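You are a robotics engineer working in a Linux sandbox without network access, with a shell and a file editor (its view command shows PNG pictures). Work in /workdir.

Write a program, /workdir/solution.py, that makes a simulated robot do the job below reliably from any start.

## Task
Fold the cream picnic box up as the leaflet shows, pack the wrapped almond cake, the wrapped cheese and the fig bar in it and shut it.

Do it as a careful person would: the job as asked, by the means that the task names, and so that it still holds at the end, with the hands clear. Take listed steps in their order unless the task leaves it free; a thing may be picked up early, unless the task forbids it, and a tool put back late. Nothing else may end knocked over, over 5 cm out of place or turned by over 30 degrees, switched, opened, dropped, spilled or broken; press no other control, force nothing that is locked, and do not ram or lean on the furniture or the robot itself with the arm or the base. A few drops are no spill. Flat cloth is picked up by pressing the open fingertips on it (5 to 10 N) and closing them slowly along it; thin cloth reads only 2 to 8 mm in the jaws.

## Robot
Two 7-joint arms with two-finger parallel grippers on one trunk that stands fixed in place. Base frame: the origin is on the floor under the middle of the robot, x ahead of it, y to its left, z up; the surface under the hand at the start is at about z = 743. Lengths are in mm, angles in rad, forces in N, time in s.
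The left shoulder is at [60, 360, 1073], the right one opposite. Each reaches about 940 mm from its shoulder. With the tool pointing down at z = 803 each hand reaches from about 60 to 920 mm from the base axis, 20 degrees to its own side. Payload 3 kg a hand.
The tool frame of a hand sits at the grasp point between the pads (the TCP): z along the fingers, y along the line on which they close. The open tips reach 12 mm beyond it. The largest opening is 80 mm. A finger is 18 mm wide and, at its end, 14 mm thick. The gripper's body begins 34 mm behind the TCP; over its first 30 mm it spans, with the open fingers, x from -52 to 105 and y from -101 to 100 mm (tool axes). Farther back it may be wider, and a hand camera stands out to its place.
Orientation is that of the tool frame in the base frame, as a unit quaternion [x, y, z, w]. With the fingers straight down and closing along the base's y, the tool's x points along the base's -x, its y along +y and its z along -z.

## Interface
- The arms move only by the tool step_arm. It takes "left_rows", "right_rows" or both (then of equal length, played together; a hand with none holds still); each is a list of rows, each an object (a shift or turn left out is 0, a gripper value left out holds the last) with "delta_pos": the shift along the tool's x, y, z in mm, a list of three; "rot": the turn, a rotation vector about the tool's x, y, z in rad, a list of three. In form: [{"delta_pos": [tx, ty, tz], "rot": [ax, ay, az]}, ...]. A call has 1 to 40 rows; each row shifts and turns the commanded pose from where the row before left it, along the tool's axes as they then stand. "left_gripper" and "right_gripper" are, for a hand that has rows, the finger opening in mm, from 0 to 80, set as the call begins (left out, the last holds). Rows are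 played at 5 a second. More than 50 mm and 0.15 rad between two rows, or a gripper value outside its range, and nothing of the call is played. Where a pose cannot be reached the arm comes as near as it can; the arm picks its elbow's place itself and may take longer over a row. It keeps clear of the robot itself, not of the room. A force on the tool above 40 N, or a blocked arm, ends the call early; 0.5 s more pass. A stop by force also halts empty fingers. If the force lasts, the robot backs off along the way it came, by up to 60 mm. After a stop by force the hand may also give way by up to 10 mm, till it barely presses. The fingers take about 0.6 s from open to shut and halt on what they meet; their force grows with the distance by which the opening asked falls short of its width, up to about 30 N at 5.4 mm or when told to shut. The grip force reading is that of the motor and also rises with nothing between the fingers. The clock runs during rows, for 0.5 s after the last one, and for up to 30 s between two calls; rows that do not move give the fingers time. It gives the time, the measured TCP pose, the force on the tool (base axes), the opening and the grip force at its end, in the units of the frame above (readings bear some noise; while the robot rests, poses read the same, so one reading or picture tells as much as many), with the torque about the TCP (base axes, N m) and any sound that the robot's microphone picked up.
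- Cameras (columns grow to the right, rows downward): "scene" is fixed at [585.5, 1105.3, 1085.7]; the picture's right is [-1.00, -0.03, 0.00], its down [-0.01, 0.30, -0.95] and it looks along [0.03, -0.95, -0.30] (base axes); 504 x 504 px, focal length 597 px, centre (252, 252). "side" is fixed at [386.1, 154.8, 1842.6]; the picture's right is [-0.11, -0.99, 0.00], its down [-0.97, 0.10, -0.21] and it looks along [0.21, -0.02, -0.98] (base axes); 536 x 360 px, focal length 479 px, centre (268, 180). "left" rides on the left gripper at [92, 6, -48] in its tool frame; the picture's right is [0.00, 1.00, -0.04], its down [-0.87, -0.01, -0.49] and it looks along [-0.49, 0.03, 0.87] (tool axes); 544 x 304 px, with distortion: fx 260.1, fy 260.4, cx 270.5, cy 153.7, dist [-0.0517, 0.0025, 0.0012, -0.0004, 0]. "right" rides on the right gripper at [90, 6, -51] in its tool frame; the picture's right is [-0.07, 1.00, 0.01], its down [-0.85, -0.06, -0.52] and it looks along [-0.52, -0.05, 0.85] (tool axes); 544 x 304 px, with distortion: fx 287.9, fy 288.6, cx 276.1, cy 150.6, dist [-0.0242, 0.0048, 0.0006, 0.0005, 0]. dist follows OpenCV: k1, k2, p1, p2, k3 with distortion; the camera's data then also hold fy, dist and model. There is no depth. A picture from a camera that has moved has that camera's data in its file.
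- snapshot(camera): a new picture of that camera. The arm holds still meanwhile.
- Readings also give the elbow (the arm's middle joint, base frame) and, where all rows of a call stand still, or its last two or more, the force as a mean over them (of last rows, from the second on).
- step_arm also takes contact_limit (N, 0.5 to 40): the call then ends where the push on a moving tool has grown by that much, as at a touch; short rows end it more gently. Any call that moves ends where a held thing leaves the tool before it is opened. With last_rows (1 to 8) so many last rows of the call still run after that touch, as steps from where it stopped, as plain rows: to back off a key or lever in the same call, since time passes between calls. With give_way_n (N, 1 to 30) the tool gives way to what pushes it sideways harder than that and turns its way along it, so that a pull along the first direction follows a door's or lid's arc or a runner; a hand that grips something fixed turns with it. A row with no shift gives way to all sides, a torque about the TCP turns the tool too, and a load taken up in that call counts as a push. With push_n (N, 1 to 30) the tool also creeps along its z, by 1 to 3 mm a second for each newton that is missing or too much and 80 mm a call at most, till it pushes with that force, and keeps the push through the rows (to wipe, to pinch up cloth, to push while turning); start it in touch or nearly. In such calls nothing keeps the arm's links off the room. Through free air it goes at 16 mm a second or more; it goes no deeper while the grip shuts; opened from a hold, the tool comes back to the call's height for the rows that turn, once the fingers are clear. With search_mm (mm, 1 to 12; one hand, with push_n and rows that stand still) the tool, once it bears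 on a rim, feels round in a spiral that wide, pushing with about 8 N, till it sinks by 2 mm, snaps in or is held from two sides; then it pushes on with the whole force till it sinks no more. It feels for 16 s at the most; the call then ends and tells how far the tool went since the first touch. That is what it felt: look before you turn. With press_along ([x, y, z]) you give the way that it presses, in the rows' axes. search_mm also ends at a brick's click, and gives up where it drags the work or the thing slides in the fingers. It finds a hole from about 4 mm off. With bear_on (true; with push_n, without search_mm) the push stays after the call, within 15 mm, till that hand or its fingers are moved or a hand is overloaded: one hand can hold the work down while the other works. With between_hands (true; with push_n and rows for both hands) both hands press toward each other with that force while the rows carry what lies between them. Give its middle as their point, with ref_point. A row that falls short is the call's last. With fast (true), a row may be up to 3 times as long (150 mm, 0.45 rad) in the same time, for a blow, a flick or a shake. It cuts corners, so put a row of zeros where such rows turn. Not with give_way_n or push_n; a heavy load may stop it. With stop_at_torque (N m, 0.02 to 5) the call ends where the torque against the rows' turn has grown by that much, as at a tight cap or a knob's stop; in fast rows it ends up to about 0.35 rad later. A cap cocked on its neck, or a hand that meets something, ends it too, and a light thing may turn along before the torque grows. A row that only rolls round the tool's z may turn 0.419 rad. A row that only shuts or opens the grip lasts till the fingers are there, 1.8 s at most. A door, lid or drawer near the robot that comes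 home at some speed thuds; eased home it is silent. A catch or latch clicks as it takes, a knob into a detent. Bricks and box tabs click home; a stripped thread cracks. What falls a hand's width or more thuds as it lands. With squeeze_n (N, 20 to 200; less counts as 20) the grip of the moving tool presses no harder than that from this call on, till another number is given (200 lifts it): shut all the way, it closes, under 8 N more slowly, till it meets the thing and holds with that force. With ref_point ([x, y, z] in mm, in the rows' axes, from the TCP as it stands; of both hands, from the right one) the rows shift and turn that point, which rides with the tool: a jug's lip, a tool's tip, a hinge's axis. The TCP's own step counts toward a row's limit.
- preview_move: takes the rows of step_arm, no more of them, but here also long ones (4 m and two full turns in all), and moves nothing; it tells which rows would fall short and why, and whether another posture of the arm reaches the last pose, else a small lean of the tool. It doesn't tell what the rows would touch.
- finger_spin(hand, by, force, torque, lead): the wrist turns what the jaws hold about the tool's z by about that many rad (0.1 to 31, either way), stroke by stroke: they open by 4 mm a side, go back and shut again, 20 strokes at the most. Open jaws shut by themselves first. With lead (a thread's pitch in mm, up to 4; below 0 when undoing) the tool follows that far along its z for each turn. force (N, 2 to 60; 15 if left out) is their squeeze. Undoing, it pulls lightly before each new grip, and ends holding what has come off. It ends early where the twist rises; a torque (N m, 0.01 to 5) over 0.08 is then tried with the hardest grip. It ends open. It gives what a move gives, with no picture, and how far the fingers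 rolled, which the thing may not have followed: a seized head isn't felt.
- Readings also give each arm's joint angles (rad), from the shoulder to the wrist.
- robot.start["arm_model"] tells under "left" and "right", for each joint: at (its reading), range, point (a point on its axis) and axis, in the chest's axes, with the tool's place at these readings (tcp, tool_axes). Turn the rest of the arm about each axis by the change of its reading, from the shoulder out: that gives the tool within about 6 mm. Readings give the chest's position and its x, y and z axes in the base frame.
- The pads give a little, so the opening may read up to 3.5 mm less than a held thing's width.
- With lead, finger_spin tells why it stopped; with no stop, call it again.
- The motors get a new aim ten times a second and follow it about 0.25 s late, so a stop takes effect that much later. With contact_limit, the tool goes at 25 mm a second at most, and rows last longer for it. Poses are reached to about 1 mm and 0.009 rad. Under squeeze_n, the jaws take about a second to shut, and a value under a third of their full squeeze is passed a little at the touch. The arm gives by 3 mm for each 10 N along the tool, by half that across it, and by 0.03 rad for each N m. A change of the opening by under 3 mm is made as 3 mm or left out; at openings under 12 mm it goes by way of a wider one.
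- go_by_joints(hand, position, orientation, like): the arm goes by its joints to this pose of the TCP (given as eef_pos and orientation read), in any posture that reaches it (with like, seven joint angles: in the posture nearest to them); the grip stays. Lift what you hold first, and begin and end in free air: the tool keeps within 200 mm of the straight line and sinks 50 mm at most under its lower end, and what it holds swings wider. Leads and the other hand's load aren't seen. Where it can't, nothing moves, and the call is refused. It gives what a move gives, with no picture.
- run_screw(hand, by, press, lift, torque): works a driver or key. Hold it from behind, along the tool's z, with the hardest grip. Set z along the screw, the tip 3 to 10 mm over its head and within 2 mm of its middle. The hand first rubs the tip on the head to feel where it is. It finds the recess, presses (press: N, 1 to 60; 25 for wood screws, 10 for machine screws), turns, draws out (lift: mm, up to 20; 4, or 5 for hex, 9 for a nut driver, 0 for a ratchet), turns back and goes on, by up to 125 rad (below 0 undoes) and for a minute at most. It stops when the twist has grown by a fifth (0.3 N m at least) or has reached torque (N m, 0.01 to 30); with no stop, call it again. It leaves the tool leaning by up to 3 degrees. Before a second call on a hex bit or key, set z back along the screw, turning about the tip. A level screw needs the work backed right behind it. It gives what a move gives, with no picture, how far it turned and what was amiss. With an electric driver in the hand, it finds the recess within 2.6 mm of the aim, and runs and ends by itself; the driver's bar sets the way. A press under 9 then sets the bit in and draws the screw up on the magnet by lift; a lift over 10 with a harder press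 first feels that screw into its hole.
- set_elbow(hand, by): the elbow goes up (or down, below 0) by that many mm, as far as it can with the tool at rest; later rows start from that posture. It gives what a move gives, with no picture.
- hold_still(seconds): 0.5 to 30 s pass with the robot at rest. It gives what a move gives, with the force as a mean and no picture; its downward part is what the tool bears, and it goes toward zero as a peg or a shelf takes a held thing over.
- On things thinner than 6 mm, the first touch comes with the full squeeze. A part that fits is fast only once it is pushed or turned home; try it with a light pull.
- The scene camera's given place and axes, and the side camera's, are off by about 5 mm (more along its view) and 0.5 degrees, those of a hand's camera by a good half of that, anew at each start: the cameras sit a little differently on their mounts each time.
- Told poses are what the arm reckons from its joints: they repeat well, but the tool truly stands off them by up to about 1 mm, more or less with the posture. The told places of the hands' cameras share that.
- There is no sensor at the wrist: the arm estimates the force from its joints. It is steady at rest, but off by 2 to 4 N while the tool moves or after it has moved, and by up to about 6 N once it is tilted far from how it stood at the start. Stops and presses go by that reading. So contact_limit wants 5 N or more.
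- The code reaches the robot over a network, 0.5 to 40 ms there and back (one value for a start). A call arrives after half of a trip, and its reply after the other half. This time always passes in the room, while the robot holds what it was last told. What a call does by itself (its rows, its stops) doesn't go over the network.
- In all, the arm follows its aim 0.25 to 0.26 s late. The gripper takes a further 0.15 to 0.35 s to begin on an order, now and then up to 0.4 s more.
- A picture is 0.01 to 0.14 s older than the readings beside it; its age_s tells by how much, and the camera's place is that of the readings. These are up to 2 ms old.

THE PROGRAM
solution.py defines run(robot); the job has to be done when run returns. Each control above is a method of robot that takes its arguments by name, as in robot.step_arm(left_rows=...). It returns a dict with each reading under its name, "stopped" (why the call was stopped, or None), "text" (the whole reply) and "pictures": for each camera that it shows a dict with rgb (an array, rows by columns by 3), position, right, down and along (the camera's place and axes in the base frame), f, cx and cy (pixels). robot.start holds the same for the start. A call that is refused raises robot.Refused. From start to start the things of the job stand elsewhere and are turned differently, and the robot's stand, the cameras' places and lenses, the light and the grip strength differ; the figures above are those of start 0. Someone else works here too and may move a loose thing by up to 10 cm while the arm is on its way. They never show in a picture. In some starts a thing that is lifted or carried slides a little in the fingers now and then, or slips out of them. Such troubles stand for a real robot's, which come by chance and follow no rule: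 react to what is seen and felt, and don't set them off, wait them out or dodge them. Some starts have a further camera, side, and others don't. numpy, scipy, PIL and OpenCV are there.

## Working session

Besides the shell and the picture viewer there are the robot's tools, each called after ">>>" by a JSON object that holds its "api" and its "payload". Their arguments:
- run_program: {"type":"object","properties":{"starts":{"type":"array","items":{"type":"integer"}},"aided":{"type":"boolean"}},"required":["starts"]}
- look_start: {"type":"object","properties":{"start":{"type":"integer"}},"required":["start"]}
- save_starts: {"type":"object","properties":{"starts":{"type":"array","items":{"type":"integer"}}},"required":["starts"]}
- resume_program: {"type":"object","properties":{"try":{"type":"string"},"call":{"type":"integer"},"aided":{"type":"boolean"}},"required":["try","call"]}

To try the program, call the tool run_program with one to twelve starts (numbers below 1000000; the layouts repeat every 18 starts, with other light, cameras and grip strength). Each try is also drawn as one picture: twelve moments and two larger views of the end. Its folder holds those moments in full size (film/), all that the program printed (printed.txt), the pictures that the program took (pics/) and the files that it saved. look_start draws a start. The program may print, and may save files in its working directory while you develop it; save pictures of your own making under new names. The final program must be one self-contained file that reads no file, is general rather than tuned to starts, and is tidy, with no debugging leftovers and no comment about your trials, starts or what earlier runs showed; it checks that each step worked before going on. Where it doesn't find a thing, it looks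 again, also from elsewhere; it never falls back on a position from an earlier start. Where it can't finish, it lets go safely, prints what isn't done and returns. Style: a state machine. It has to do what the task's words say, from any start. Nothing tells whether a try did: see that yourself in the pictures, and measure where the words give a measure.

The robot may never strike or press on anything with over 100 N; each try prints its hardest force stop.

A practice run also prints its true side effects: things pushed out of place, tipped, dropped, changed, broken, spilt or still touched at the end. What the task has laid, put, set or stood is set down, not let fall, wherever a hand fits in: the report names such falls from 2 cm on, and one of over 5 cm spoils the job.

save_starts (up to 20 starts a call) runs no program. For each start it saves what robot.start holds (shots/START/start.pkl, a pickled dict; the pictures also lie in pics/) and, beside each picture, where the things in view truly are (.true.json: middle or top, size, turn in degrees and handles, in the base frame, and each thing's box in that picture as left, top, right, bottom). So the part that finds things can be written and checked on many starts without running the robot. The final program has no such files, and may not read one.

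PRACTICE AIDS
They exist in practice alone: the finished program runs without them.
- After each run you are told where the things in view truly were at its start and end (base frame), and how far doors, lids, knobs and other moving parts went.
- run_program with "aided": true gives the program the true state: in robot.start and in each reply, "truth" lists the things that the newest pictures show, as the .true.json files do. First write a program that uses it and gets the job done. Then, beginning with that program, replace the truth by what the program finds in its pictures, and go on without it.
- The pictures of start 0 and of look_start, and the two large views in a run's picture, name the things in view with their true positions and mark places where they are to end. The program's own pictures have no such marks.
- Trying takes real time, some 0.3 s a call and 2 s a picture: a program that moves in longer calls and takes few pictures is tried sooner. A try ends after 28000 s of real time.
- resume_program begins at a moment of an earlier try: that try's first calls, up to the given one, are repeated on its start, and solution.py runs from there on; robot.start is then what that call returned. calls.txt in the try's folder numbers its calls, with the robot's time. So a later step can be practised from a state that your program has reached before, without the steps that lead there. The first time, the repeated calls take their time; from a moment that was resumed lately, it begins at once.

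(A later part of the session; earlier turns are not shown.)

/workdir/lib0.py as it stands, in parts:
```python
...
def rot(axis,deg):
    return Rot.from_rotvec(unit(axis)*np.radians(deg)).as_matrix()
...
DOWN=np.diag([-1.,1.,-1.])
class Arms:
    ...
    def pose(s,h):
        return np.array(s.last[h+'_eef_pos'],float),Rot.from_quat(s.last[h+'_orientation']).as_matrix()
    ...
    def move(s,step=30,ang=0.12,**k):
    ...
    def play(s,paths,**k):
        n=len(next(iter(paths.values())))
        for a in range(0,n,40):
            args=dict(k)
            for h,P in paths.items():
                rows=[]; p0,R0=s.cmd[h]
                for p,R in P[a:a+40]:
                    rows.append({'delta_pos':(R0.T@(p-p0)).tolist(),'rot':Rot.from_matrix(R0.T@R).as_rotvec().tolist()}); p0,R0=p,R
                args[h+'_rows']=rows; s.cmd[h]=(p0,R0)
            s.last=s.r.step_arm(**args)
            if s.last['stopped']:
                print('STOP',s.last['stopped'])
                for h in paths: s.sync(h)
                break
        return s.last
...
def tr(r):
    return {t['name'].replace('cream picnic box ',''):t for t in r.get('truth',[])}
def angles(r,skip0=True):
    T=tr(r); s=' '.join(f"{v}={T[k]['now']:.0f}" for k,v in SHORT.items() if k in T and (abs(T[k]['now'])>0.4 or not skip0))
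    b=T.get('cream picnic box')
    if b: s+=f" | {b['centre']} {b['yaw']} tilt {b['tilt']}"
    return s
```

>>> {"api": "run_program", "payload": {"starts": [3], "aided": true}}

```text
start 3: the program ran to its end; ended at 78 s after 35 calls; force stops 0; side effects: wj box is still touched; picture: runs/006_start3/film.png
truly, at the start (base frame, mm): cream picnic box middle [482.0, 212.0, 741.0], turned 6.0 degrees; wrapped almond cake middle [440.0, -116.0, 760.0], turned -125.0 degrees; cream picnic box inside top [482.0, 214.0, 742.0], turned 6.0 degrees; wrapped cheese middle [520.0, -169.0, 758.0], turned -46.0 degrees; fig bar middle [561.0, -233.0, 757.0], turned -134.0 degrees; picnic serving board middle [510.0, -172.0, 744.0], turned 50.0 degrees; cream picnic box back wall middle [469.0, 339.0, 741.0], turned to -0.0 degrees (shut 90.0, open 0.0); cream picnic box right back ear middle [591.0, 351.0, 741.0], turned to 0.0 degrees (shut 90.0, open 0.0); cream picnic box right side middle [603.0, 225.0, 741.0], turned to 0.0 degrees (shut 90.0, open 0.0); cream picnic box left back ear middle [348.0, 326.0, 741.0], turned to 0.0 degrees (shut 90.0, open 0.0); cream picnic box lid middle [457.0, 460.0, 741.0], turned to 0.0 degrees (shut 90.0, open 0.0); cream picnic box left side middle [360.0, 200.0, 741.0], turned to 0.0 degrees (shut 90.0, open 0.0); cream picnic box right lid wing middle [568.0, 475.0, 741.0], turned to 0.0 degrees (shut 90.0, open 0.0); cream picnic box front wall middle [495.0, 86.0, 741.0], turned to -0.0 degrees (shut 90.0, open 0.0); cream picnic box inner wall middle [500.0, 29.0, 741.0], turned to 0.0 degrees (shut 90.0, open 0.0); cream picnic box right front ear middle [616.0, 98.0, 741.0], turned to -0.0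 degrees (shut 90.0, open 0.0)
truly, at the end (base frame, mm): cream picnic box middle [485.0, 213.0, 741.0], turned 6.0 degrees; wrapped almond cake middle [440.0, -116.0, 760.0], turned -125.0 degrees; cream picnic box inside top [484.0, 214.0, 742.0], turned 6.0 degrees; wrapped cheese middle [520.0, -169.0, 758.0], turned -46.0 degrees; fig bar middle [561.0, -233.0, 757.0], turned -134.0 degrees; cream picnic box left side middle [363.0, 200.0, 741.0], turned to 0.7 degrees (shut 90.0, open 0.0); cream picnic box back wall middle [471.0, 339.0, 741.0], turned to 0.0 degrees (shut 90.0, open 0.0); cream picnic box right side middle [606.0, 225.0, 741.0], turned to 0.0 degrees (shut 90.0, open 0.0); cream picnic box left front ear middle [377.0, 73.0, 741.0], turned to 0.0 degrees (shut 90.0, open 0.0); cream picnic box right back ear middle [593.0, 351.0, 741.0], turned to 0.0 degrees (shut 90.0, open 0.0); cream picnic box left back ear middle [350.0, 326.0, 741.0], turned to 0.0 degrees (shut 90.0, open 0.0); cream picnic box front wall middle [498.0, 86.0, 741.0], turned to -0.0 degrees (shut 90.0, open 0.0); cream picnic box wall top middle [501.0, 57.0, 741.0], turned to -0.0 degrees (shut 90.0, open 0.0); cream picnic box right front ear middle [619.0, 99.0, 741.0], turned to -0.0 degrees (shut 90.0, open 0.0); cream picnic box inner wall middle [504.0, 29.0, 741.0], turned to 0.0 degrees (shut 90.0, open 0.0); cream picnic box lid middle [459.0, 461.0, 741.0], turned to -0.0 degrees (shut 90.0, open 0.0)
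truly, parts that move: cream picnic box back wall turns from 90 (shut) to 0 (open) degrees: -0 at the start, -0 to -0 on the way, 0 at the end; cream picnic box right back ear turns from 90 (shut) to 0 (open) degrees: 0 at the start, 0 to 0 on the way, 0 at the end; cream picnic box right side turns from 90 (shut) to 0 (open) degrees: 0 at the start, 0 to 0 on the way, 0 at the end; cream picnic box left back ear turns from 90 (shut) to 0 (open) degrees: 0 at the start, 0 to 0 on the way, 0 at the end; cream picnic box lid turns from 90 (shut) to 0 (open) degrees: 0 at the start, 0 to 0 on the way, -0 at the end; cream picnic box left side turns from 90 (shut) to 0 (open) degrees: 0 at the start, 0 to 5.2 on the way, 0.7 at the end; cream picnic box right lid wing turns from 90 (shut) to 0 (open) degrees: 0 at the start, 0 to 0 on the way, 0 at the end; cream picnic box front wall turns from 90 (shut) to 0 (open) degrees: -0 at the start, -0 to -0 on the way, -0 at the end
STOP stopped in row 14 (right hand): the force on the tool changed by as much as was asked; the commanded pose now lies on the row's line, as far along as the tool got
```

```bash
cd /workdir; cat $(ls -d runs/* | tail -1)/log.txt | cut -c1-200
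```

```text
over L [15.  34.8 14.5] [-0.4 -1.   1.7] R [-163.4   -9.5  121.3] [-1.3  0.5  0.2]  | [482.0, 212.0, 741.0] 6.0 tilt 0
over L [15.  35.1 14.6] [-0.3 -0.9  1.3] R [-163.4  -10.    11.2] [-1.1  1.5  0. ]  | [482.0, 212.0, 741.0] 6.0 tilt 0
table L [15.1 35.1 14.5] [-0.3 -0.8  1.3] R [-162.8   -9.5    0.4] [-0.3  0.1 -0.7]  | [482.0, 212.0, 741.0] 6.0 tilt 0
hold L [15.1 34.9  7.2] [-0.8  0.3  3.3] R [-162.7  -10.6    1.5] [-0.9 -0.7 -1.2]  | [482.0, 212.0, 741.0] 6.0 tilt 0
bear L [15.2 34.9  6.9] [-5.5  1.8 17.1] R [-163.   -10.5    1.5] [-0.8 -0.6 -1. ]  | [482.0, 212.0, 741.0] 6.0 tilt 0
edge-157.0 L [15.2 34.9  7. ] [-4.6  1.4 14.5] R [-156.9  -10.2    1. ] [-0.6 -0.3 -1.1]  | [482.0, 212.0, 741.0] 6.0 tilt 0
edge-155.5 L [15.4 34.8  7. ] [-3.8  1.4 14.2] R [-156.   -10.6    1. ] [-1.7 -0.  -1.1]  | [482.0, 212.0, 741.0] 6.0 tilt 0
edge-154.0 L [16.1 34.8  7.1] [-1.7  1.1 13.3] R [-155.2  -10.4    1. ] [-4.3 -1.1 -0.6]  | [483.0, 212.0, 741.0] 6.0 tilt 0
edge-152.5 L [16.9 35.   7.1] [ 0.6  0.8 14.4] R [-154.4  -10.1    0.9] [-6.8 -3.  -0.3]  | [484.0, 213.0, 741.0] 6.0 tilt 0
edge-151.0 L [17.3 35.   7.1] [ 1.5  0.5 13.9] R [-154.1  -10.1    1. ] [-8.  -2.3 -0.2]  | [484.0, 213.0, 741.0] 6.0 tilt 0
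arc3 L [17.5 35.2  6.9] [ 2.2  0.6 13.6] R [-153.4  -10.1    2.2] [-7.9 -1.7 -1.9] L=1 | [485.0, 213.0, 741.0] 6.0 tilt 0
arc8 L [17.5 35.2  6.8] [ 2.9  0.7 16. ] R [-153.2  -10.3    6.1] [-7.1 -0.1 -3. ] L=5 | [485.0, 213.0, 741.0] 6.0 tilt 0
arc13 L [17.5 35.2  6.8] [ 2.3  1.1 16.4] R [-149.7  -10.5   12.8] [-0.3 -0.7 -1.6] L=1 | [485.0, 213.0, 741.0] 6.0 tilt 0
arc18 L [17.5 35.1  6.9] [ 3.5  0.4 13.6] R [-148.8  -10.6   17.1] [-1.2  0.4 -1.3] L=1 | [485.0, 213.0, 741.0] 6.0 tilt 0
arc23 L [17.4 35.1  6.8] [ 0.4 -0.1 17.2] R [-147.2  -10.2   21.1] [-1.9  1.1 -1.3] L=1 | [485.0, 213.0, 741.0] 6.0 tilt 0
arc28 L [17.4 35.1  6.9] [ 3.4  0.6 13.3] R [-144.8  -10.3   25.3] [-1.8  0.7 -1.3] L=1 | [485.0, 213.0, 741.0] 6.0 tilt 0
arc30 L [17.5 35.1  6.9] [ 3.   0.7 13.8] R [-143.4  -10.8   27.6] [-1.1  0.9 -1.4] L=1 | [485.0, 213.0, 741.0] 6.0 tilt 0
arc40 L [17.4 35.1  6.9] [ 1.4 -0.4 14.5] R [-138.2  -10.4   35. ] [-1.1  1.5 -1.9] L=1 | [485.0, 213.0, 741.0] 6.0 tilt 0
arc50 L [17.4 35.1  6.9] [ 1.4 -0.3 14.1] R [-132.   -10.4   41.3] [-1.8  0.5 -2. ] L=1 | [485.0, 213.0, 741.0] 6.0 tilt 0
arc60 L [17.4 35.1  6.9] [ 1.2 -0.4 14.2] R [-124.8  -10.6   45.6] [-1.8  0.6 -1.9] L=1 | [485.0, 213.0, 741.0] 6.0 tilt 0
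push70 L [17.4 35.1  6.9] [ 1.3 -0.4 14.2] R [-120.4  -10.5   39.1] [-1.6 -0.  -1. ] L=1 | [485.0, 213.0, 741.0] 6.0 tilt 0
rel70 L [17.3 35.1  6.9] [ 1.4 -0.7 14.1] R [-159.8  -10.8   39.7] [-0.2  0.3 -2.3] L=1 | [485.0, 213.0, 741.0] 6.0 tilt 0
push90 L [17.3 35.1  6.9] [ 1.1 -0.5 14.4] R [-105.8  -10.6   40.7] [-1.6 -0.4 -1.9] L=1 | [485.0, 213.0, 741.0] 6.0 tilt 0
rel90 L [17.3 35.2  6.9] [ 1.3 -0.6 14.1] R [-144.7  -10.2   41.2] [-1.   0.5 -1. ] L=1 | [485.0, 213.0, 741.0] 6.0 tilt 0
push110 L [17.3 35.2  6.9] [ 1.  -0.5 14.5] R [-90.6 -10.5  38.4] [-1.4  0.7 -0.3] L=1 | [485.0, 213.0, 741.0] 6.0 tilt 0
rel110 L [17.3 35.2  6.9] [ 1.2 -0.7 14.6] R [-130.1  -10.9   39.2] [ 0.7 -0.2 -1. ] L=1 | [485.0, 213.0, 741.0] 6.0 tilt 0
push130 L [17.3 35.2  6.9] [ 0.9 -0.6 14.9] R [-78.  -10.3  31.3] [-1.2  0.8 -0.4] L=1 | [485.0, 213.0, 741.0] 6.0 tilt 0
rel130 L [17.3 35.2  6.9] [ 1.  -0.3 14.5] R [-116.7  -10.3   32.3] [-1.4 -0.2  0. ] L=1 | [485.0, 213.0, 741.0] 6.0 tilt 0
push150 L [17.2 35.2  6.9] [ 1.2 -0.4 14.4] R [-69.4 -10.8  21.5] [-0.7  0.8 -0.4] L=1 | [485.0, 213.0, 741.0] 6.0 tilt 0
rel150 L [17.2 35.2  6.9] [ 0.8  0.1 14.5] R [-108.8  -10.7   21.7] [-0.6 -0.2 -0.9] L=1 | [485.0, 213.0, 741.0] 6.0 tilt 0
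still L [17.2 35.2  6.9] [ 0.9 -0.3 14.7] R [-108.6  -10.9   21.6] [-0.6 -0.3 -0.8] L=1 | [485.0, 213.0, 741.0] 6.0 tilt 0
```

```bash
cd /workdir; cat > t3.py <<'E'
def run(robot):
    np.set_printoptions(precision=1,suppress=True)
    A=Arms(robot)
    b=tr(robot.start)['cream picnic box']; O=np.array(b['centre'][:2]+[b['foot_top_z'][0]]); B=rot(Z,b['yaw'])
    def P(x,y,z,R=np.eye(3),pt=(0,0,12)):
        R=B@R@DOWN; return O+B@np.array([x,y,z])-R@np.array(pt),R
    def tip(h,pt=(0,0,12)):
        p,R=A.pose(h); return B.T@(p+R@np.array(pt)-O)
    f=open('log.txt','w')
    pad=(8.5,40,11.4)
    def log(s):
        print(s,'L',tip('left'),B.T@A.last['left_ft_force'],'R',tip('right',pad),B.T@A.last['right_ft_force'],angles(A.last),file=f,flush=True)
    RL=rot(X,-30)@rot(Z,90); RR=rot(Y,-4)@rot(X,15)@rot(Z,90)
    A.move(left=P(0,75,15,RL),right=P(-155,-55,120,RR,pad)); log('over')
    A.move(right=P(-155,-55,8,RR,pad)); log('over')
    A.move(right=P(-155,-55,-5,RR,pad),step=1,contact_limit=5); log('table')
    z0=tip('right',pad)[2]-0.3
    A.move(left=P(0,75,7.5,RL),right=P(-155,-55,z0,RR,pad),step=3); log('hold')
    A.play({'left':[A.cmd['left']]*8},push_n=15,bear_on=True,press_along=(A.cmd['left'][1].T@-Z).tolist()); log('bear')
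    robot.snapshot(camera='right')
    for x in (-148,-146,-144,-142):
        A.move(right=P(x,-55,z0,RR,pad),step=1); log(f'edge{x}')
    x0=x
    def arc(a):
        t=np.radians(a); return P(-96.5+(x0+96.5)*np.cos(t),-55,z0+(-96.5-x0)*np.sin(t),RR,pad)
    A.play({'right':[arc(a) for a in range(3,22,3)]}); log('arc21')
    A.last=robot.hold_still(seconds=2); log('still')
    A.play({'right':[arc(a) for a in range(24,46,3)]}); log('arc45')
    robot.snapshot(camera='right')
    A.play({'right':[arc(a) for a in range(48,70,3)]}); log('arc69')
    for a in (75,90,110,130,150):
        t=np.radians(a); r=40
        A.move(right=P(-96.5-r*np.cos(t)-1.5,-55,1.5+r*np.sin(t),RR,pad),step=3); log(f'push{a}')
        A.move(right=P(-96.5-r*np.cos(t)-50,-55,1.5+r*np.sin(t),RR,pad),step=5); log(f'rel{a}')
    robot.snapshot(camera='right')
    A.last=robot.hold_still(seconds=10); log('still')
E
cat lib0.py t3.py > solution.py
```

```text
(no output)
```

>>> {"api": "run_program", "payload": {"starts": [3], "aided": true}}

```text
start 3: the program ran to its end; ended at 67 s after 27 calls; force stops 0; side effects: wj box is still touched; picture: runs/007_start3/film.png
truly, at the start (base frame, mm): cream picnic box middle [482.0, 212.0, 741.0], turned 6.0 degrees; wrapped almond cake middle [440.0, -116.0, 760.0], turned -125.0 degrees; cream picnic box inside top [482.0, 214.0, 742.0], turned 6.0 degrees; wrapped cheese middle [520.0, -169.0, 758.0], turned -46.0 degrees; fig bar middle [561.0, -233.0, 757.0], turned -134.0 degrees; picnic serving board middle [510.0, -172.0, 744.0], turned 50.0 degrees; cream picnic box back wall middle [469.0, 339.0, 741.0], turned to -0.0 degrees (shut 90.0, open 0.0); cream picnic box right back ear middle [591.0, 351.0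, 741.0], turned to 0.0 degrees (shut 90.0, open 0.0); cream picnic box right side middle [603.0, 225.0, 741.0], turned to 0.0 degrees (shut 90.0, open 0.0); cream picnic box left back ear middle [348.0, 326.0, 741.0], turned to 0.0 degrees (shut 90.0, open 0.0); cream picnic box lid middle [457.0, 460.0, 741.0], turned to 0.0 degrees (shut 90.0, open 0.0); cream picnic box left side middle [360.0, 200.0, 741.0], turned to 0.0 degrees (shut 90.0, open 0.0); cream picnic box right lid wing middle [568.0, 475.0, 741.0], turned to 0.0 degrees (shut 90.0, open 0.0); cream picnic box front wall middle [495.0, 86.0, 741.0], turned to -0.0 degrees (shut 90.0, open 0.0); cream picnic box inner wall middle [500.0, 29.0, 741.0], turned to 0.0 degrees (shut 90.0, open 0.0); cream picnic box right front ear middle [616.0, 98.0, 741.0], turned to -0.0 degrees (shut 90.0, open 0.0)
truly, at the end (base frame, mm): cream picnic box middle [485.0, 213.0, 741.0], turned 6.0 degrees; wrapped almond cake middle [440.0, -116.0, 760.0], turned -125.0 degrees; cream picnic box inside top [485.0, 215.0, 742.0], turned 6.0 degrees; wrapped cheese middle [520.0, -169.0, 758.0], turned -46.0 degrees; fig bar middle [561.0, -233.0, 757.0], turned -134.0 degrees; cream picnic box back wall middle [471.0, 340.0, 741.0], turned to 0.0 degrees (shut 90.0, open 0.0); cream picnic box left side middle [364.0, 199.0, 741.0], turned to 0.0 degrees (shut 90.0, open 0.0); cream picnic box left front ear middle [378.0, 73.0, 741.0], turned to -0.0 degrees (shut 90.0, open 0.0); cream picnic box front wall middle [500.0, 87.0, 741.0], turned to 0.1 degrees (shut 90.0, open 0.0); cream picnic box right back ear middle [592.0, 353.0, 741.0], turned to 1.3 degrees (shut 90.0, open 0.0); cream picnic box left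 back ear middle [350.0, 325.0, 741.0], turned to 1.0 degrees (shut 90.0, open 0.0); cream picnic box wall top middle [503.0, 58.0, 741.0], turned to -0.1 degrees (shut 90.0, open 0.0); cream picnic box right side middle [607.0, 227.0, 741.0], turned to 0.0 degrees (shut 90.0, open 0.0); cream picnic box inner wall middle [506.0, 30.0, 741.0], turned to -0.1 degrees (shut 90.0, open 0.0); cream picnic box lid middle [457.0, 461.0, 741.0], turned to -0.0 degrees (shut 90.0, open 0.0); cream picnic box right lid wing middle [568.0, 477.0, 741.0], turned to 0.0 degrees (shut 90.0, open 0.0)
truly, parts that move: cream picnic box back wall turns from 90 (shut) to 0 (open) degrees: -0 at the start, -0 to -0 on the way, 0 at the end; cream picnic box right back ear turns from 90 (shut) to 0 (open) degrees: 0 at the start, 0 to 1.3 on the way, 1.3 at the end; cream picnic box right side turns from 90 (shut) to 0 (open) degrees: 0 at the start, 0 to 0 on the way, 0 at the end; cream picnic box left back ear turns from 90 (shut) to 0 (open) degrees: 0 at the start, 0 to 1 on the way, 1 at the end; cream picnic box lid turns from 90 (shut) to 0 (open) degrees: 0 at the start, 0 to 0 on the way, -0 at the end; cream picnic box left side turns from 90 (shut) to 0 (open) degrees: 0 at the start, 0 to 0 on the way, 0 at the end; cream picnic box right lid wing turns from 90 (shut) to 0 (open) degrees: 0 at the start, 0 to 0 on the way, 0 at the end; cream picnic box front wall turns from 90 (shut) to 0 (open) degrees: -0 at the start, -0 to 0.1 on the way, 0.1 at the end
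STOP stopped in row 8 (right hand): the force on the tool changed by as much as was asked; the commanded pose now lies on the row's line, as far along as the tool got
```

```bash
cd /workdir; cat $(ls -d runs/* | tail -1)/log.txt | cut -c1-200
```

```text
over L [ 0.  74.8 14.5] [ 0.4 -1.3  1.3] R [-155.1  -53.9  120.4] [-0.8  0.3 -0.5]  | [482.0, 212.0, 741.0] 6.0 tilt 0
over L [ 0.1 74.4 14.7] [ 0.5 -1.2  1. ] R [-155.2  -54.     8.6] [-1.4  1.4  0.2]  | [482.0, 212.0, 741.0] 6.0 tilt 0
table L [ 0.2 74.4 14.6] [ 0.5 -0.9  1.1] R [-155.7  -54.1    2. ] [-1.5  1.2  0.6]  | [482.0, 212.0, 741.0] 6.0 tilt 0
hold L [ 0.  74.7  7.2] [-0.8 -0.6  2. ] R [-155.1  -55.3    1.9] [-1.2  1.   0. ]  | [482.0, 212.0, 741.0] 6.0 tilt 0
bear L [ 0.  74.7  7. ] [-4.4 -1.3 16.3] R [-155.3  -55.1    1.9] [-1.5  1.   0. ]  | [482.0, 212.0, 741.0] 6.0 tilt 0
edge-148 L [ 0.1 74.6  7. ] [-4.5 -1.2 16.4] R [-148.3  -55.3    2.1] [-2.  -0.4  1.9]  | [482.0, 212.0, 741.0] 6.0 tilt 0
edge-146 L [ 0.5 74.8  7. ] [-3.4 -0.9 16. ] R [-147.   -55.5    2.1] [-5.4 -0.3  0.9]  | [483.0, 213.0, 741.0] 6.0 tilt 0
edge-144 L [ 1.  75.   7.1] [-0.9 -0.3 15.3] R [-146.   -55.7    1.9] [-6.9 -1.8  1.7]  | [483.0, 213.0, 741.0] 6.0 tilt 0
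edge-142 L [ 1.6 75.4  7. ] [ 0.2  0.2 13.8] R [-144.4  -56.1    1.8] [-9.1 -2.5  2.4]  | [484.0, 213.0, 741.0] 6.0 tilt 0
arc21 L [ 2.6 75.9  7.2] [ 2.8  0.7 13.2] R [-138.1  -55.4   17.5] [-1.1  0.9 -0.9] LB=1 RB=1 | [486.0, 214.0, 741.0] 7.0 tilt 0
still L [ 2.5 75.7  7.2] [ 2.4  0.7 13.9] R [-138.5  -55.2   17.3] [-1.   0.9 -0.8] LB=1 RB=1 | [486.0, 214.0, 741.0] 7.0 tilt 0
arc45 L [ 2.4 75.7  7.1] [ 2.   0.7 16.5] R [-128.3  -55.4   33.4] [-2.4  1.4 -1.2] LB=1 RB=1 | [486.0, 214.0, 741.0] 7.0 tilt 0
arc69 L [ 2.4 75.7  7.2] [ 2.8  1.  13.8] R [-112.3  -54.7   44.3] [-1.6  0.2 -0.8] LB=1 RB=1 | [486.0, 214.0, 741.0] 7.0 tilt 0
push75 L [ 2.3 75.6  7.2] [ 3.   0.9 13.4] R [-107.4  -55.7   40.6] [-1.4  0.8 -1.4] LB=1 RB=1 | [486.0, 214.0, 741.0] 7.0 tilt 0
rel75 L [ 2.2 75.5  7.2] [ 2.5  0.9 13.6] R [-155.6  -54.7   40.4] [-1.   0.6 -2.1] LB=1 RB=1 | [485.0, 213.0, 741.0] 7.0 tilt 0
push90 L [ 2.1 75.5  7.2] [ 0.3 -0.  15.1] R [-97.7 -54.8  42.1] [-0.7  0.6 -1.2] LB=1 RB=1 | [485.0, 213.0, 741.0] 7.0 tilt 0
rel90 L [ 2.1 75.5  7.2] [ 0.4 -0.  14.6] R [-145.3  -54.4   41.9] [-1.3 -1.2 -0.7] LB=1 RB=1 | [485.0, 213.0, 741.0] 7.0 tilt 0
push110 L [ 1.9 75.1  7. ] [ 0.4 -0.2 14.8] R [-84.5 -55.   40.2] [-1.3 -0.3 -0.5] RF=0 LB=1 RB=1 | [485.0, 213.0, 741.0] 6.0 tilt 0
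rel110 L [ 1.9 75.1  7. ] [ 0.9 -0.4 14. ] R [-132.9  -54.5   39.5] [-0.8  0.4 -0.5] LB=1 RB=1 | [485.0, 213.0, 741.0] 6.0 tilt 0
push130 L [ 1.9 75.1  7. ] [ 0.1 -0.1 15.2] R [-71.2 -53.8  32.7] [-0.8  0.5 -1.3] RF=0 LB=1 RB=1 | [485.0, 213.0, 741.0] 6.0 tilt 0
rel130 L [ 1.9 75.1  7. ] [ 0.5 -0.3 14.8] R [-119.1  -53.4   33.4] [-0.5  0.3 -0.9] LB=1 RB=1 | [485.0, 213.0, 741.0] 6.0 tilt 0
push150 L [ 1.9 75.   7. ] [ 0.4 -0.1 14.6] R [-62.5 -53.8  22.6] [ 0.1 -0.3 -0.4] RF=0 LB=1 RB=1 | [485.0, 213.0, 741.0] 6.0 tilt 0
rel150 L [ 1.9 75.   7. ] [ 1.5 -0.7 13. ] R [-110.8  -53.7   22.5] [-1.5 -0.3 -0.4] LB=1 RB=1 | [485.0, 213.0, 741.0] 6.0 tilt 0
still L [ 1.9 75.   7. ] [ 0.6 -0.3 14.8] R [-110.8  -53.9   22.4] [-1.3 -0.2 -0.7] LB=1 RB=1 | [485.0, 213.0, 741.0] 6.0 tilt 0
```

```bash
cd /workdir; cat >> lib0.py <<'E'
class Dev(Arms):
    def __init__(s,robot):
        super().__init__(robot); np.set_printoptions(precision=1,suppress=True)
        s.f=open('log.txt','w'); s.pt={'left':(0,0,12),'right':(0,0,12)}
        if 'cream picnic box' not in tr(s.last): s.last={**s.last,**robot.snapshot(camera='scene')}
        s.frame()
    def frame(s):
        T=tr(s.last); b=T['cream picnic box']; s.O=np.array(b['centre'][:2]+[b['centre'][2]-2.0]); s.B=rot(Z,b['yaw'])
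    def P(s,x,y,z,R=np.eye(3),pt=(0,0,12)):
        R=s.B@R@DOWN; return s.O+s.B@np.array([x,y,z])-R@np.array(pt),R
    def tip(s,h,pt=None):
        p,R=s.pose(h); return s.B.T@(p+R@np.array(s.pt[h] if pt is None else pt)-s.O)
    def force(s,h): return s.B.T@s.last[h+'_ft_force']
    def log(s,t):
        print(t,'L',s.tip('left'),s.force('left'),'R',s.tip('right'),s.force('right'),angles(s.last),s.last.get('sound',''),file=s.f,flush=True)
    def say(s,*a): print(*a,file=s.f,flush=True)
    def bear(s,h,n=15):
        s.play({h:[s.cmd[h]]*6},push_n=n,bear_on=True,press_along=(s.cmd[h][1].T@-Z).tolist())
E
sed -i "s/print('STOP',s.last\['stopped'\])/print('STOP',s.last['stopped'][:90])/" lib0.py
cat > t4.py <<'E'
def run(robot):
    A=Dev(robot); P=A.P
    A.move(right=P(-185,-90,100),right_gripper=0)
    for ax,angs in ((Y,(0,-15,-5,3,6,10,15,20,30,38,44,50)),(X,(0,-20,-10,-4,4,10,15,20,24))):
        for a in angs:
            R=rot(ax,a); h=abs(np.sin(np.radians(a)))*(8 if ax is Y else 12)
            A.move(right=P(-205,-90,h+4,R),step=8)
            A.move(right=P(-205,-90,h-2,R),step=2); A.say(ax,a,round(A.tip('right')[2],2),A.force('right'),A.last['right_moment'])
    R=rot(Y,-3)@rot(Z,90); pad=(0,40,12)
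    A.move(right=P(-160,-55,20,R,pad),right_gripper=80)
    for x in (-152,-148,-146.5,-145,-143,-141,-139,-137,-135,-132):
        A.move(right=P(x,-55,7,R,pad),step=8)
        A.move(right=P(x,-55,0,R,pad),step=2); A.say(x,np.round(A.tip('right',pad),2),A.force('right'),angles(A.last))
    A.move(right=P(-160,-55,20,R,pad))
E
cat lib0.py t4.py > solution.py
```

```text
(no output)
```

>>> {"api": "run_program", "payload": {"starts": [3], "aided": true}}

```text
start 3: the program ran to its end; ended at 74 s after 65 calls; force stops 1, the hardest at 47 N; side effects: none; picture: runs/008_start3/film.png
truly, at the start (base frame, mm): cream picnic box middle [482.0, 212.0, 741.0], turned 6.0 degrees; wrapped almond cake middle [440.0, -116.0, 760.0], turned -125.0 degrees; cream picnic box inside top [482.0, 214.0, 742.0], turned 6.0 degrees; wrapped cheese middle [520.0, -169.0, 758.0], turned -46.0 degrees; fig bar middle [561.0, -233.0, 757.0], turned -134.0 degrees; picnic serving board middle [510.0, -172.0, 744.0], turned 50.0 degrees; cream picnic box back wall middle [469.0, 339.0, 741.0], turned to -0.0 degrees (shut 90.0, open 0.0); cream picnic box right back ear middle [591.0, 351.0, 741.0], turned to 0.0 degrees (shut 90.0, open 0.0); cream picnic box right side middle [603.0, 225.0, 741.0], turned to 0.0 degrees (shut 90.0, open 0.0); cream picnic box left back ear middle [348.0, 326.0, 741.0], turned to 0.0 degrees (shut 90.0, open 0.0); cream picnic box lid middle [457.0, 460.0, 741.0], turned to 0.0 degrees (shut 90.0, open 0.0); cream picnic box left side middle [360.0, 200.0, 741.0], turned to 0.0 degrees (shut 90.0, open 0.0); cream picnic box right lid wing middle [568.0, 475.0, 741.0], turned to 0.0 degrees (shut 90.0, open 0.0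); cream picnic box front wall middle [495.0, 86.0, 741.0], turned to -0.0 degrees (shut 90.0, open 0.0); cream picnic box inner wall middle [500.0, 29.0, 741.0], turned to 0.0 degrees (shut 90.0, open 0.0); cream picnic box right front ear middle [616.0, 98.0, 741.0], turned to -0.0 degrees (shut 90.0, open 0.0)
truly, at the end (base frame, mm): cream picnic box middle [482.0, 213.0, 741.0], turned 6.0 degrees; wrapped almond cake middle [440.0, -116.0, 760.0], turned -125.0 degrees; cream picnic box inside top [482.0, 215.0, 742.0], turned 6.0 degrees; wrapped cheese middle [520.0, -169.0, 758.0], turned -46.0 degrees; fig bar middle [561.0, -233.0, 757.0], turned -134.0 degrees; cream picnic box left side middle [361.0, 201.0, 741.0], turned to -0.0 degrees (shut 90.0, open 0.0); cream picnic box left front ear middle [374.0, 74.0, 741.0], turned to 0.0 degrees (shut 90.0, open 0.0); cream picnic box front wall middle [495.0, 86.0, 741.0], turned to 0.0 degrees (shut 90.0, open 0.0); cream picnic box wall top middle [498.0, 58.0, 741.0], turned to -0.0 degrees (shut 90.0, open 0.0); cream picnic box inner wall middle [501.0, 29.0, 741.0], turned to -0.0 degrees (shut 90.0, open 0.0); cream picnic box left back ear middle [348.0, 327.0, 741.0], turned to 0.0 degrees (shut 90.0, open 0.0); cream picnic box back wall middle [470.0, 340.0, 741.0], turned to -0.0 degrees (shut 90.0, open 0.0); cream picnic box right side middle [604.0, 225.0, 741.0], turned to 0.0 degrees (shut 90.0, open 0.0); cream picnic box right front ear middle [617.0, 98.0, 741.0], turned to 0.0 degrees (shut 90.0, open 0.0); cream picnic box right back ear middle [591.0, 351.0, 741.0], turned to 0.0 degrees (shut 90.0, open 0.0); cream picnic box left lid wing middle [345.0, 453.0, 741.0], turned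 to 0.0 degrees (shut 90.0, open 0.0)
truly, parts that move: cream picnic box back wall turns from 90 (shut) to 0 (open) degrees: -0 at the start, -0 to -0 on the way, -0 at the end; cream picnic box right back ear turns from 90 (shut) to 0 (open) degrees: 0 at the start, 0 to 0 on the way, 0 at the end; cream picnic box right side turns from 90 (shut) to 0 (open) degrees: 0 at the start, 0 to 0 on the way, 0 at the end; cream picnic box left back ear turns from 90 (shut) to 0 (open) degrees: 0 at the start, 0 to 0 on the way, 0 at the end; cream picnic box lid turns from 90 (shut) to 0 (open) degrees: 0 at the start, 0 to 0 on the way, 0 at the end; cream picnic box left side turns from 90 (shut) to 0 (open) degrees: 0 at the start, 0 to 0 on the way, -0 at the end; cream picnic box right lid wing turns from 90 (shut) to 0 (open) degrees: 0 at the start, 0 to 0 on the way, 0 at the end; cream picnic box front wall turns from 90 (shut) to 0 (open) degrees: -0 at the start, -0 to -0 on the way, 0 at the end
STOP stopped in row 4 (right hand): the force on the tool passed its limit at 47 N (the reading
```

```bash
cd /workdir; cat $(ls -d runs/* | tail -1)/log.txt | cut -c1-200
```

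```text
[0. 1. 0.] 0 0.4 [-0.7 -1.1  4.8] [-0.11, 0.01, 0.03]
[0. 1. 0.] -15 2.49 [-1.8 -1.4  3.1] [-0.03, -0.27, 0.02]
[0. 1. 0.] -5 1.04 [-0.2 -2.1  4.5] [-0.04, -0.02, 0.01]
[0. 1. 0.] 3 0.92 [-2.2 -1.8  4. ] [-0.16, -0.18, 0.03]
[0. 1. 0.] 6 1.16 [-1.8 -2.4  5.1] [-0.03, -0.13, -0.16]
[0. 1. 0.] 10 1.78 [-1.1 -0.1  3.7] [-0.24, -0.2, 0.05]
[0. 1. 0.] 15 2.49 [-2.6  0.2  5.3] [-0.22, -0.22, 0.01]
[0. 1. 0.] 20 3.3 [-0.5  0.9  6. ] [-0.21, -0.14, -0.01]
[0. 1. 0.] 30 4.63 [-3.8 -1.5  5.9] [-0.1, -0.21, 0.03]
[0. 1. 0.] 38 5.51 [-2.6 -0.9  5.3] [-0.21, -0.21, -0.03]
[0. 1. 0.] 44 6.58 [-3.5 -1.3  5.5] [-0.13, -0.35, -0.02]
[0. 1. 0.] 50 7.17 [-2.2 -1.1  5. ] [-0.1, -0.07, 0.05]
[1. 0. 0.] 0 0.1 [-1.1 -1.6  4.4] [-0.14, -0.05, 0.07]
[1. 0. 0.] -20 4.81 [-1.8 -2.1  5. ] [-0.04, -0.01, 0.02]
[1. 0. 0.] -10 2.47 [-0.2 -0.9  2.3] [0.12, -0.07, -0.08]
[1. 0. 0.] -4 1.23 [-1.4 -2.2  4.4] [0.07, -0.06, 0.02]
[1. 0. 0.] 4 1.23 [-1.4 -1.8  6. ] [-0.15, -0.25, -0.02]
[1. 0. 0.] 10 2.48 [-0.8 -3.5  6.3] [-0.22, -0.17, -0.1]
[1. 0. 0.] 15 3.8 [-0.6 -1.6  5.2] [-0.21, -0.2, 0.03]
[1. 0. 0.] 20 4.73 [-1.2  0.   3.6] [-0.21, -0.33, -0.08]
[1. 0. 0.] 24 5.71 [-3.  -0.2  5. ] [-0.37, -0.29, -0.11]
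-152 [-152.3  -53.7    2.7] [-0.2 -1.9  3.5]  | [482.0, 212.0, 741.0] 6.0 tilt 0
-148 [-148.1  -53.7    2.9] [-0.1 -1.6  3. ]  | [482.0, 212.0, 741.0] 6.0 tilt 0
-146.5 [-146.8  -53.7    2.8] [-0.3 -1.   2.8]  | [482.0, 212.0, 741.0] 6.0 tilt 0
-145 [-145.3  -54.     3.2] [-0.7 -1.3  2.6]  | [482.0, 212.0, 741.0] 6.0 tilt 0
-143 [-143.   -53.8    3.2] [-1.3  0.2  3. ]  | [482.0, 212.0, 741.0] 6.0 tilt 0
-141 [-141.3  -53.8    3.2] [-0.9 -0.5  1.1]  | [483.0, 213.0, 741.0] 6.0 tilt 0
-139 [-139.2  -54.     3.1] [-1.1  0.3  0.3]  | [483.0, 213.0, 741.0] 6.0 tilt 0
-137 [-137.4  -53.5    3.1] [-1.1 -0.6  0.9]  | [483.0, 213.0, 741.0] 6.0 tilt 0
-135 [-135.   -53.6    3.4] [-0.6 -0.9  0.1]  | [483.0, 213.0, 741.0] 6.0 tilt 0
-132 [-132.7  -53.3    3.2] [-0.4  0.1 -1.1]  | [483.0, 213.0, 741.0] 6.0 tilt 0
```

```bash
cd /workdir; cat > t5.py <<'E'
def run(robot):
    A=Dev(robot); P=A.P
    RL=rot(X,-30)@rot(Z,90)
    A.move(left=P(0,75,15,RL),right=P(-165,-55,100))
    A.move(left=P(0,75,6,RL),step=3); A.bear('left',22)
    for name,R,pt,gap,pre in (('xface',rot(X,0),(8.6,0,12),0,10),('pad',rot(Y,-2.8)@rot(Z,90),(0,40,12),80,5),('pad',rot(Y,-2.8)@rot(Z,90),(0,40,12),80,10)):
        A.pt['right']=pt; y=-75
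        A.move(right=P(-155,y,25,R,pt),right_gripper=gap)
        A.move(right=P(-155,y,5,R,pt),step=8)
        A.move(right=P(-155,y,-1.5,R,pt),step=2); A.log(name+' table')
        z0=A.tip('right')[2]-0.3
        A.move(right=P(-148+pre,y,z0,R,pt),step=2); A.log('edge')
        def arc(a):
            t=np.radians(a); return P(-148+pre+52*(1-np.cos(t)),y,z0+52*np.sin(t),R,pt)
        for a in (3,5,7,9,11,13,15,18):
            A.play({'right':[arc(a)]}); A.log(f'arc{a}')
            if A.force('right')[0]>-2.5: break
        else:
            A.play({'right':[arc(a) for a in range(16,-1,-2)]}); A.log('back')
        A.move(right=P(-160,y,5,R,pt),step=5); A.log('off')
E
cat lib0.py t5.py > solution.py
```

```text
(no output)
```

>>> {"api": "run_program", "payload": {"starts": [3], "aided": true}}

```text
start 3: the program ran to its end; ended at 42 s after 32 calls; force stops 0; side effects: wj box is still touched; picture: runs/009_start3/film.png
truly, at the start (base frame, mm): cream picnic box middle [482.0, 212.0, 741.0], turned 6.0 degrees; wrapped almond cake middle [440.0, -116.0, 760.0], turned -125.0 degrees; cream picnic box inside top [482.0, 214.0, 742.0], turned 6.0 degrees; wrapped cheese middle [520.0, -169.0, 758.0], turned -46.0 degrees; fig bar middle [561.0, -233.0, 757.0], turned -134.0 degrees; picnic serving board middle [510.0, -172.0, 744.0], turned 50.0 degrees; cream picnic box back wall middle [469.0, 339.0, 741.0], turned to -0.0 degrees (shut 90.0, open 0.0); cream picnic box right back ear middle [591.0, 351.0, 741.0], turned to 0.0 degrees (shut 90.0, open 0.0); cream picnic box right side middle [603.0, 225.0, 741.0], turned to 0.0 degrees (shut 90.0, open 0.0); cream picnic box left back ear middle [348.0, 326.0, 741.0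], turned to 0.0 degrees (shut 90.0, open 0.0); cream picnic box lid middle [457.0, 460.0, 741.0], turned to 0.0 degrees (shut 90.0, open 0.0); cream picnic box left side middle [360.0, 200.0, 741.0], turned to 0.0 degrees (shut 90.0, open 0.0); cream picnic box right lid wing middle [568.0, 475.0, 741.0], turned to 0.0 degrees (shut 90.0, open 0.0); cream picnic box front wall middle [495.0, 86.0, 741.0], turned to -0.0 degrees (shut 90.0, open 0.0); cream picnic box inner wall middle [500.0, 29.0, 741.0], turned to 0.0 degrees (shut 90.0, open 0.0); cream picnic box right front ear middle [616.0, 98.0, 741.0], turned to -0.0 degrees (shut 90.0, open 0.0)
truly, at the end (base frame, mm): cream picnic box middle [487.0, 215.0, 741.0], turned 7.0 degrees; wrapped almond cake middle [440.0, -116.0, 760.0], turned -125.0 degrees; cream picnic box inside top [487.0, 216.0, 742.0], turned 7.0 degrees; wrapped cheese middle [520.0, -169.0, 758.0], turned -46.0 degrees; fig bar middle [561.0, -233.0, 757.0], turned -134.0 degrees; cream picnic box back wall middle [471.0, 341.0, 741.0], turned to 0.0 degrees (shut 90.0, open 0.0); cream picnic box left front ear middle [381.0, 73.0, 741.0], turned to 0.0 degrees (shut 90.0, open 0.0); cream picnic box left side middle [366.0, 200.0, 741.0], turned to 0.0 degrees (shut 90.0, open 0.0); cream picnic box right back ear middle [593.0, 355.0, 741.0], turned to 0.9 degrees (shut 90.0, open 0.0); cream picnic box left back ear middle [350.0, 326.0, 741.0], turned to 0.1 degrees (shut 90.0, open 0.0); cream picnic box front wall middle [502.0, 88.0, 741.0], turned to 0.0 degrees (shut 90.0, open 0.0); cream picnic box right side middle [608.0, 230.0, 741.0], turned to 0.0 degrees (shut 90.0, open 0.0); cream picnic box wall top middle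 [506.0, 60.0, 741.0], turned to -0.0 degrees (shut 90.0, open 0.0); cream picnic box inner wall middle [509.0, 31.0, 741.0], turned to -0.0 degrees (shut 90.0, open 0.0); cream picnic box lid middle [456.0, 462.0, 741.0], turned to -0.0 degrees (shut 90.0, open 0.0); cream picnic box right lid wing middle [567.0, 479.0, 741.0], turned to 0.0 degrees (shut 90.0, open 0.0)
truly, parts that move: cream picnic box back wall turns from 90 (shut) to 0 (open) degrees: -0 at the start, -0 to 0.9 on the way, 0 at the end; cream picnic box right back ear turns from 90 (shut) to 0 (open) degrees: 0 at the start, 0 to 0.9 on the way, 0.9 at the end; cream picnic box right side turns from 90 (shut) to 0 (open) degrees: 0 at the start, 0 to 0 on the way, 0 at the end; cream picnic box left back ear turns from 90 (shut) to 0 (open) degrees: 0 at the start, 0 to 0.1 on the way, 0.1 at the end; cream picnic box lid turns from 90 (shut) to 0 (open) degrees: 0 at the start, 0 to 0 on the way, -0 at the end; cream picnic box left side turns from 90 (shut) to 0 (open) degrees: 0 at the start, 0 to 12.2 on the way, 0 at the end; cream picnic box right lid wing turns from 90 (shut) to 0 (open) degrees: 0 at the start, 0 to 0 on the way, 0 at the end; cream picnic box front wall turns from 90 (shut) to 0 (open) degrees: -0 at the start, -0 to -0 on the way, 0 at the end
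```

```bash
cd /workdir; cat $(ls -d runs/* | tail -1)/log.txt | cut -c1-200
```

```text
xface table L [ 0.5 74.7  7.1] [-5.  -1.9 22.6] R [-155.8  -74.9    3.2] [-6.6 -3.3  8.4]  | [482.0, 212.0, 741.0] 6.0 tilt 0 
edge L [ 1.4 75.2  7. ] [-3.  -0.5 21.8] R [-138.3  -75.4    3.5] [-0.8  0.1 -0.7]  | [483.0, 213.0, 741.0] 6.0 tilt 0 
arc3 L [ 1.4 75.2  7. ] [-2.9 -0.7 21.9] R [-138.3  -75.1    6.3] [-0.6  0.1 -1.3]  | [483.0, 213.0, 741.0] 6.0 tilt 0 
off L [ 1.4 75.2  7. ] [-3.2 -0.7 22.8] R [-160.1  -75.2    5.7] [-0.2  0.5 -1.1]  | [483.0, 213.0, 741.0] 6.0 tilt 0 
pad table L [ 1.5 75.1  7. ] [-2.3 -0.9 21.7] R [-155.2  -74.7    0.8] [-0.5 -0.6  2.3]  | [484.0, 213.0, 741.0] 6.0 tilt 0 
edge L [ 1.6 75.1  7. ] [-1.9 -0.7 21.7] R [-146.   -75.4    1.2] [-6.4 -1.   0.2]  | [484.0, 213.0, 741.0] 6.0 tilt 0 
arc3 L [ 1.7 75.2  7. ] [ 0.3 -0.8 21.7] R [-145.3  -75.4    3.2] [-5.4  0.1 -2.1] L=2 | [484.0, 213.0, 741.0] 6.0 tilt 0 
arc5 L [ 1.8 75.2  7. ] [ 0.6 -1.5 21.3] R [-145.1  -75.4    4.5] [-6.  -0.2 -1.7] L=4 | [484.0, 213.0, 741.0] 6.0 tilt 0 
arc7 L [ 1.8 75.2  7. ] [ 0.8 -1.7 20.9] R [-145.   -75.5    6.1] [-5.2  0.6 -3. ] L=6 | [484.0, 213.0, 741.0] 6.0 tilt 0 
arc9 L [ 2.  75.3  7. ] [ 0.7 -1.6 21.2] R [-142.7  -74.9    9.6] [-1.1  1.3 -1.9]  | [484.0, 213.0, 741.0] 6.0 tilt 0 
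off L [ 2.  75.3  7. ] [ 0.8 -1.7 21.2] R [-160.8  -74.9    5.9] [-1.2  0.1 -1.3]  | [484.0, 213.0, 741.0] 6.0 tilt 0 
pad table L [ 1.9 75.3  7. ] [ 0.6 -1.6 21.5] R [-155.7  -74.7    0.9] [-1.3 -1.8  2.3]  | [484.0, 213.0, 741.0] 6.0 tilt 0 
edge L [ 2.5 75.9  7.2] [ 2.2  0.2 19.8] R [-142.8  -75.4    0.8] [-10.4  -2.1  -0.6]  | [485.0, 214.0, 741.0] 7.0 tilt 0 
arc3 L [ 3.  76.   7.2] [ 1.3  1.  22.6] R [-142.   -76.     2.2] [-8.1 -1.8 -3.9] L=2 | [486.0, 214.0, 741.0] 7.0 tilt 0 
arc5 L [ 3.1 76.   7.2] [ 1.5  1.1 22.4] R [-141.4  -76.1    3.5] [-8.5 -2.9 -4.5] L=3 | [486.0, 214.0, 741.0] 7.0 tilt 0 
arc7 L [ 3.1 76.1  7.1] [ 1.7  1.1 22.2] R [-141.2  -76.     5.3] [-8.3 -3.  -4.8] L=5 | [486.0, 214.0, 741.0] 7.0 tilt 0 
arc9 L [ 3.2 76.1  7.1] [ 1.7  1.2 22.8] R [-141.   -76.2    7.3] [-8.6 -3.6 -4.6] L=7 | [486.0, 214.0, 741.0] 7.0 tilt 0 
arc11 L [ 3.3 76.2  7.1] [ 2.5  1.1 21.5] R [-140.6  -76.     8.3] [-9.  -4.  -5.2] L=8 | [487.0, 215.0, 741.0] 7.0 tilt 0 
arc13 L [ 3.4 76.2  7.1] [ 2.5  1.4 22.2] R [-140.4  -76.    10.1] [-8.2 -3.5 -5.2] L=10 | [487.0, 215.0, 741.0] 7.0 tilt 0 
arc15 L [ 3.5 76.2  7.2] [ 2.6  1.2 22.3] R [-140.   -76.2   11.6] [-8.3 -3.4 -5.2] L=12 | [487.0, 215.0, 741.0] 7.0 tilt 0 
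arc18 L [ 3.6 76.2  7.4] [ 2.9  1.3 23.3] R [-139.6  -76.2   14.3] [-8.6 -2.5 -5.7] L=12 RB=1 B=1 | [487.0, 215.0, 742.0] 7.0 tilt 1 
back L [ 3.5 76.1  7.1] [ 3.6 -0.3 21.7] R [-138.6  -75.1    3.2] [-1.  -1.2  3. ] RB=1 | [487.0, 215.0, 741.0] 7.0 tilt 0 
off L [ 3.4 76.2  7.1] [ 3.6 -0.3 20.8] R [-160.2  -75.4    5.8] [-1.1  0.9 -1.9] RB=1 | [487.0, 215.0, 741.0] 7.0 tilt 0 
```

```bash
cd /workdir; cat > t5.py <<'E'
def run(robot):
    A=Dev(robot); P=A.P
    RL=rot(Y,30)
    A.move(left=P(15,20,15,RL),right=P(-165,-55,100))
    A.move(left=P(15,20,4,RL),step=3); A.bear('left',25)
    R,pt,gap,pre=rot(X,0),(-8.6,0,12),0,14
    A.pt['right']=pt; y=-10
    A.move(right=P(-155,y,25,R,pt),right_gripper=gap)
    A.move(right=P(-155,y,5,R,pt),step=8)
    A.move(right=P(-155,y,-1.5,R,pt),step=2); A.log(' table')
    z0=A.tip('right')[2]-0.3
    A.move(right=P(-148+pre,y,z0,R,pt),step=2); A.log('edge')
    def arc(a):
        t=np.radians(a); return P(-148+pre*np.cos(t)+52*(1-np.cos(t)),y,z0+48*np.sin(t),R,pt)
    for a in (3,6,9,12,15,18,22,26,30,35,40,45,50,55,60,65):
        A.play({'right':[arc(a)]}); A.log(f'arc{a}')
        if A.force('right')[0]>-2.5 and a<30: return
    for a in (75,90,110,130,150):
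        t=np.radians(a); r=42
        A.move(right=P(-93.5-r*np.cos(t),y,1.5+r*np.sin(t),R,pt),step=3); A.log(f'push{a}')
        A.move(right=P(-140,y,45,R,pt),step=8); A.log(f'rel{a}')
    robot.snapshot(camera='right')
    A.last=robot.hold_still(seconds=10); A.log('still')
E
cat lib0.py t5.py > solution.py
```

```text
(no output)
```

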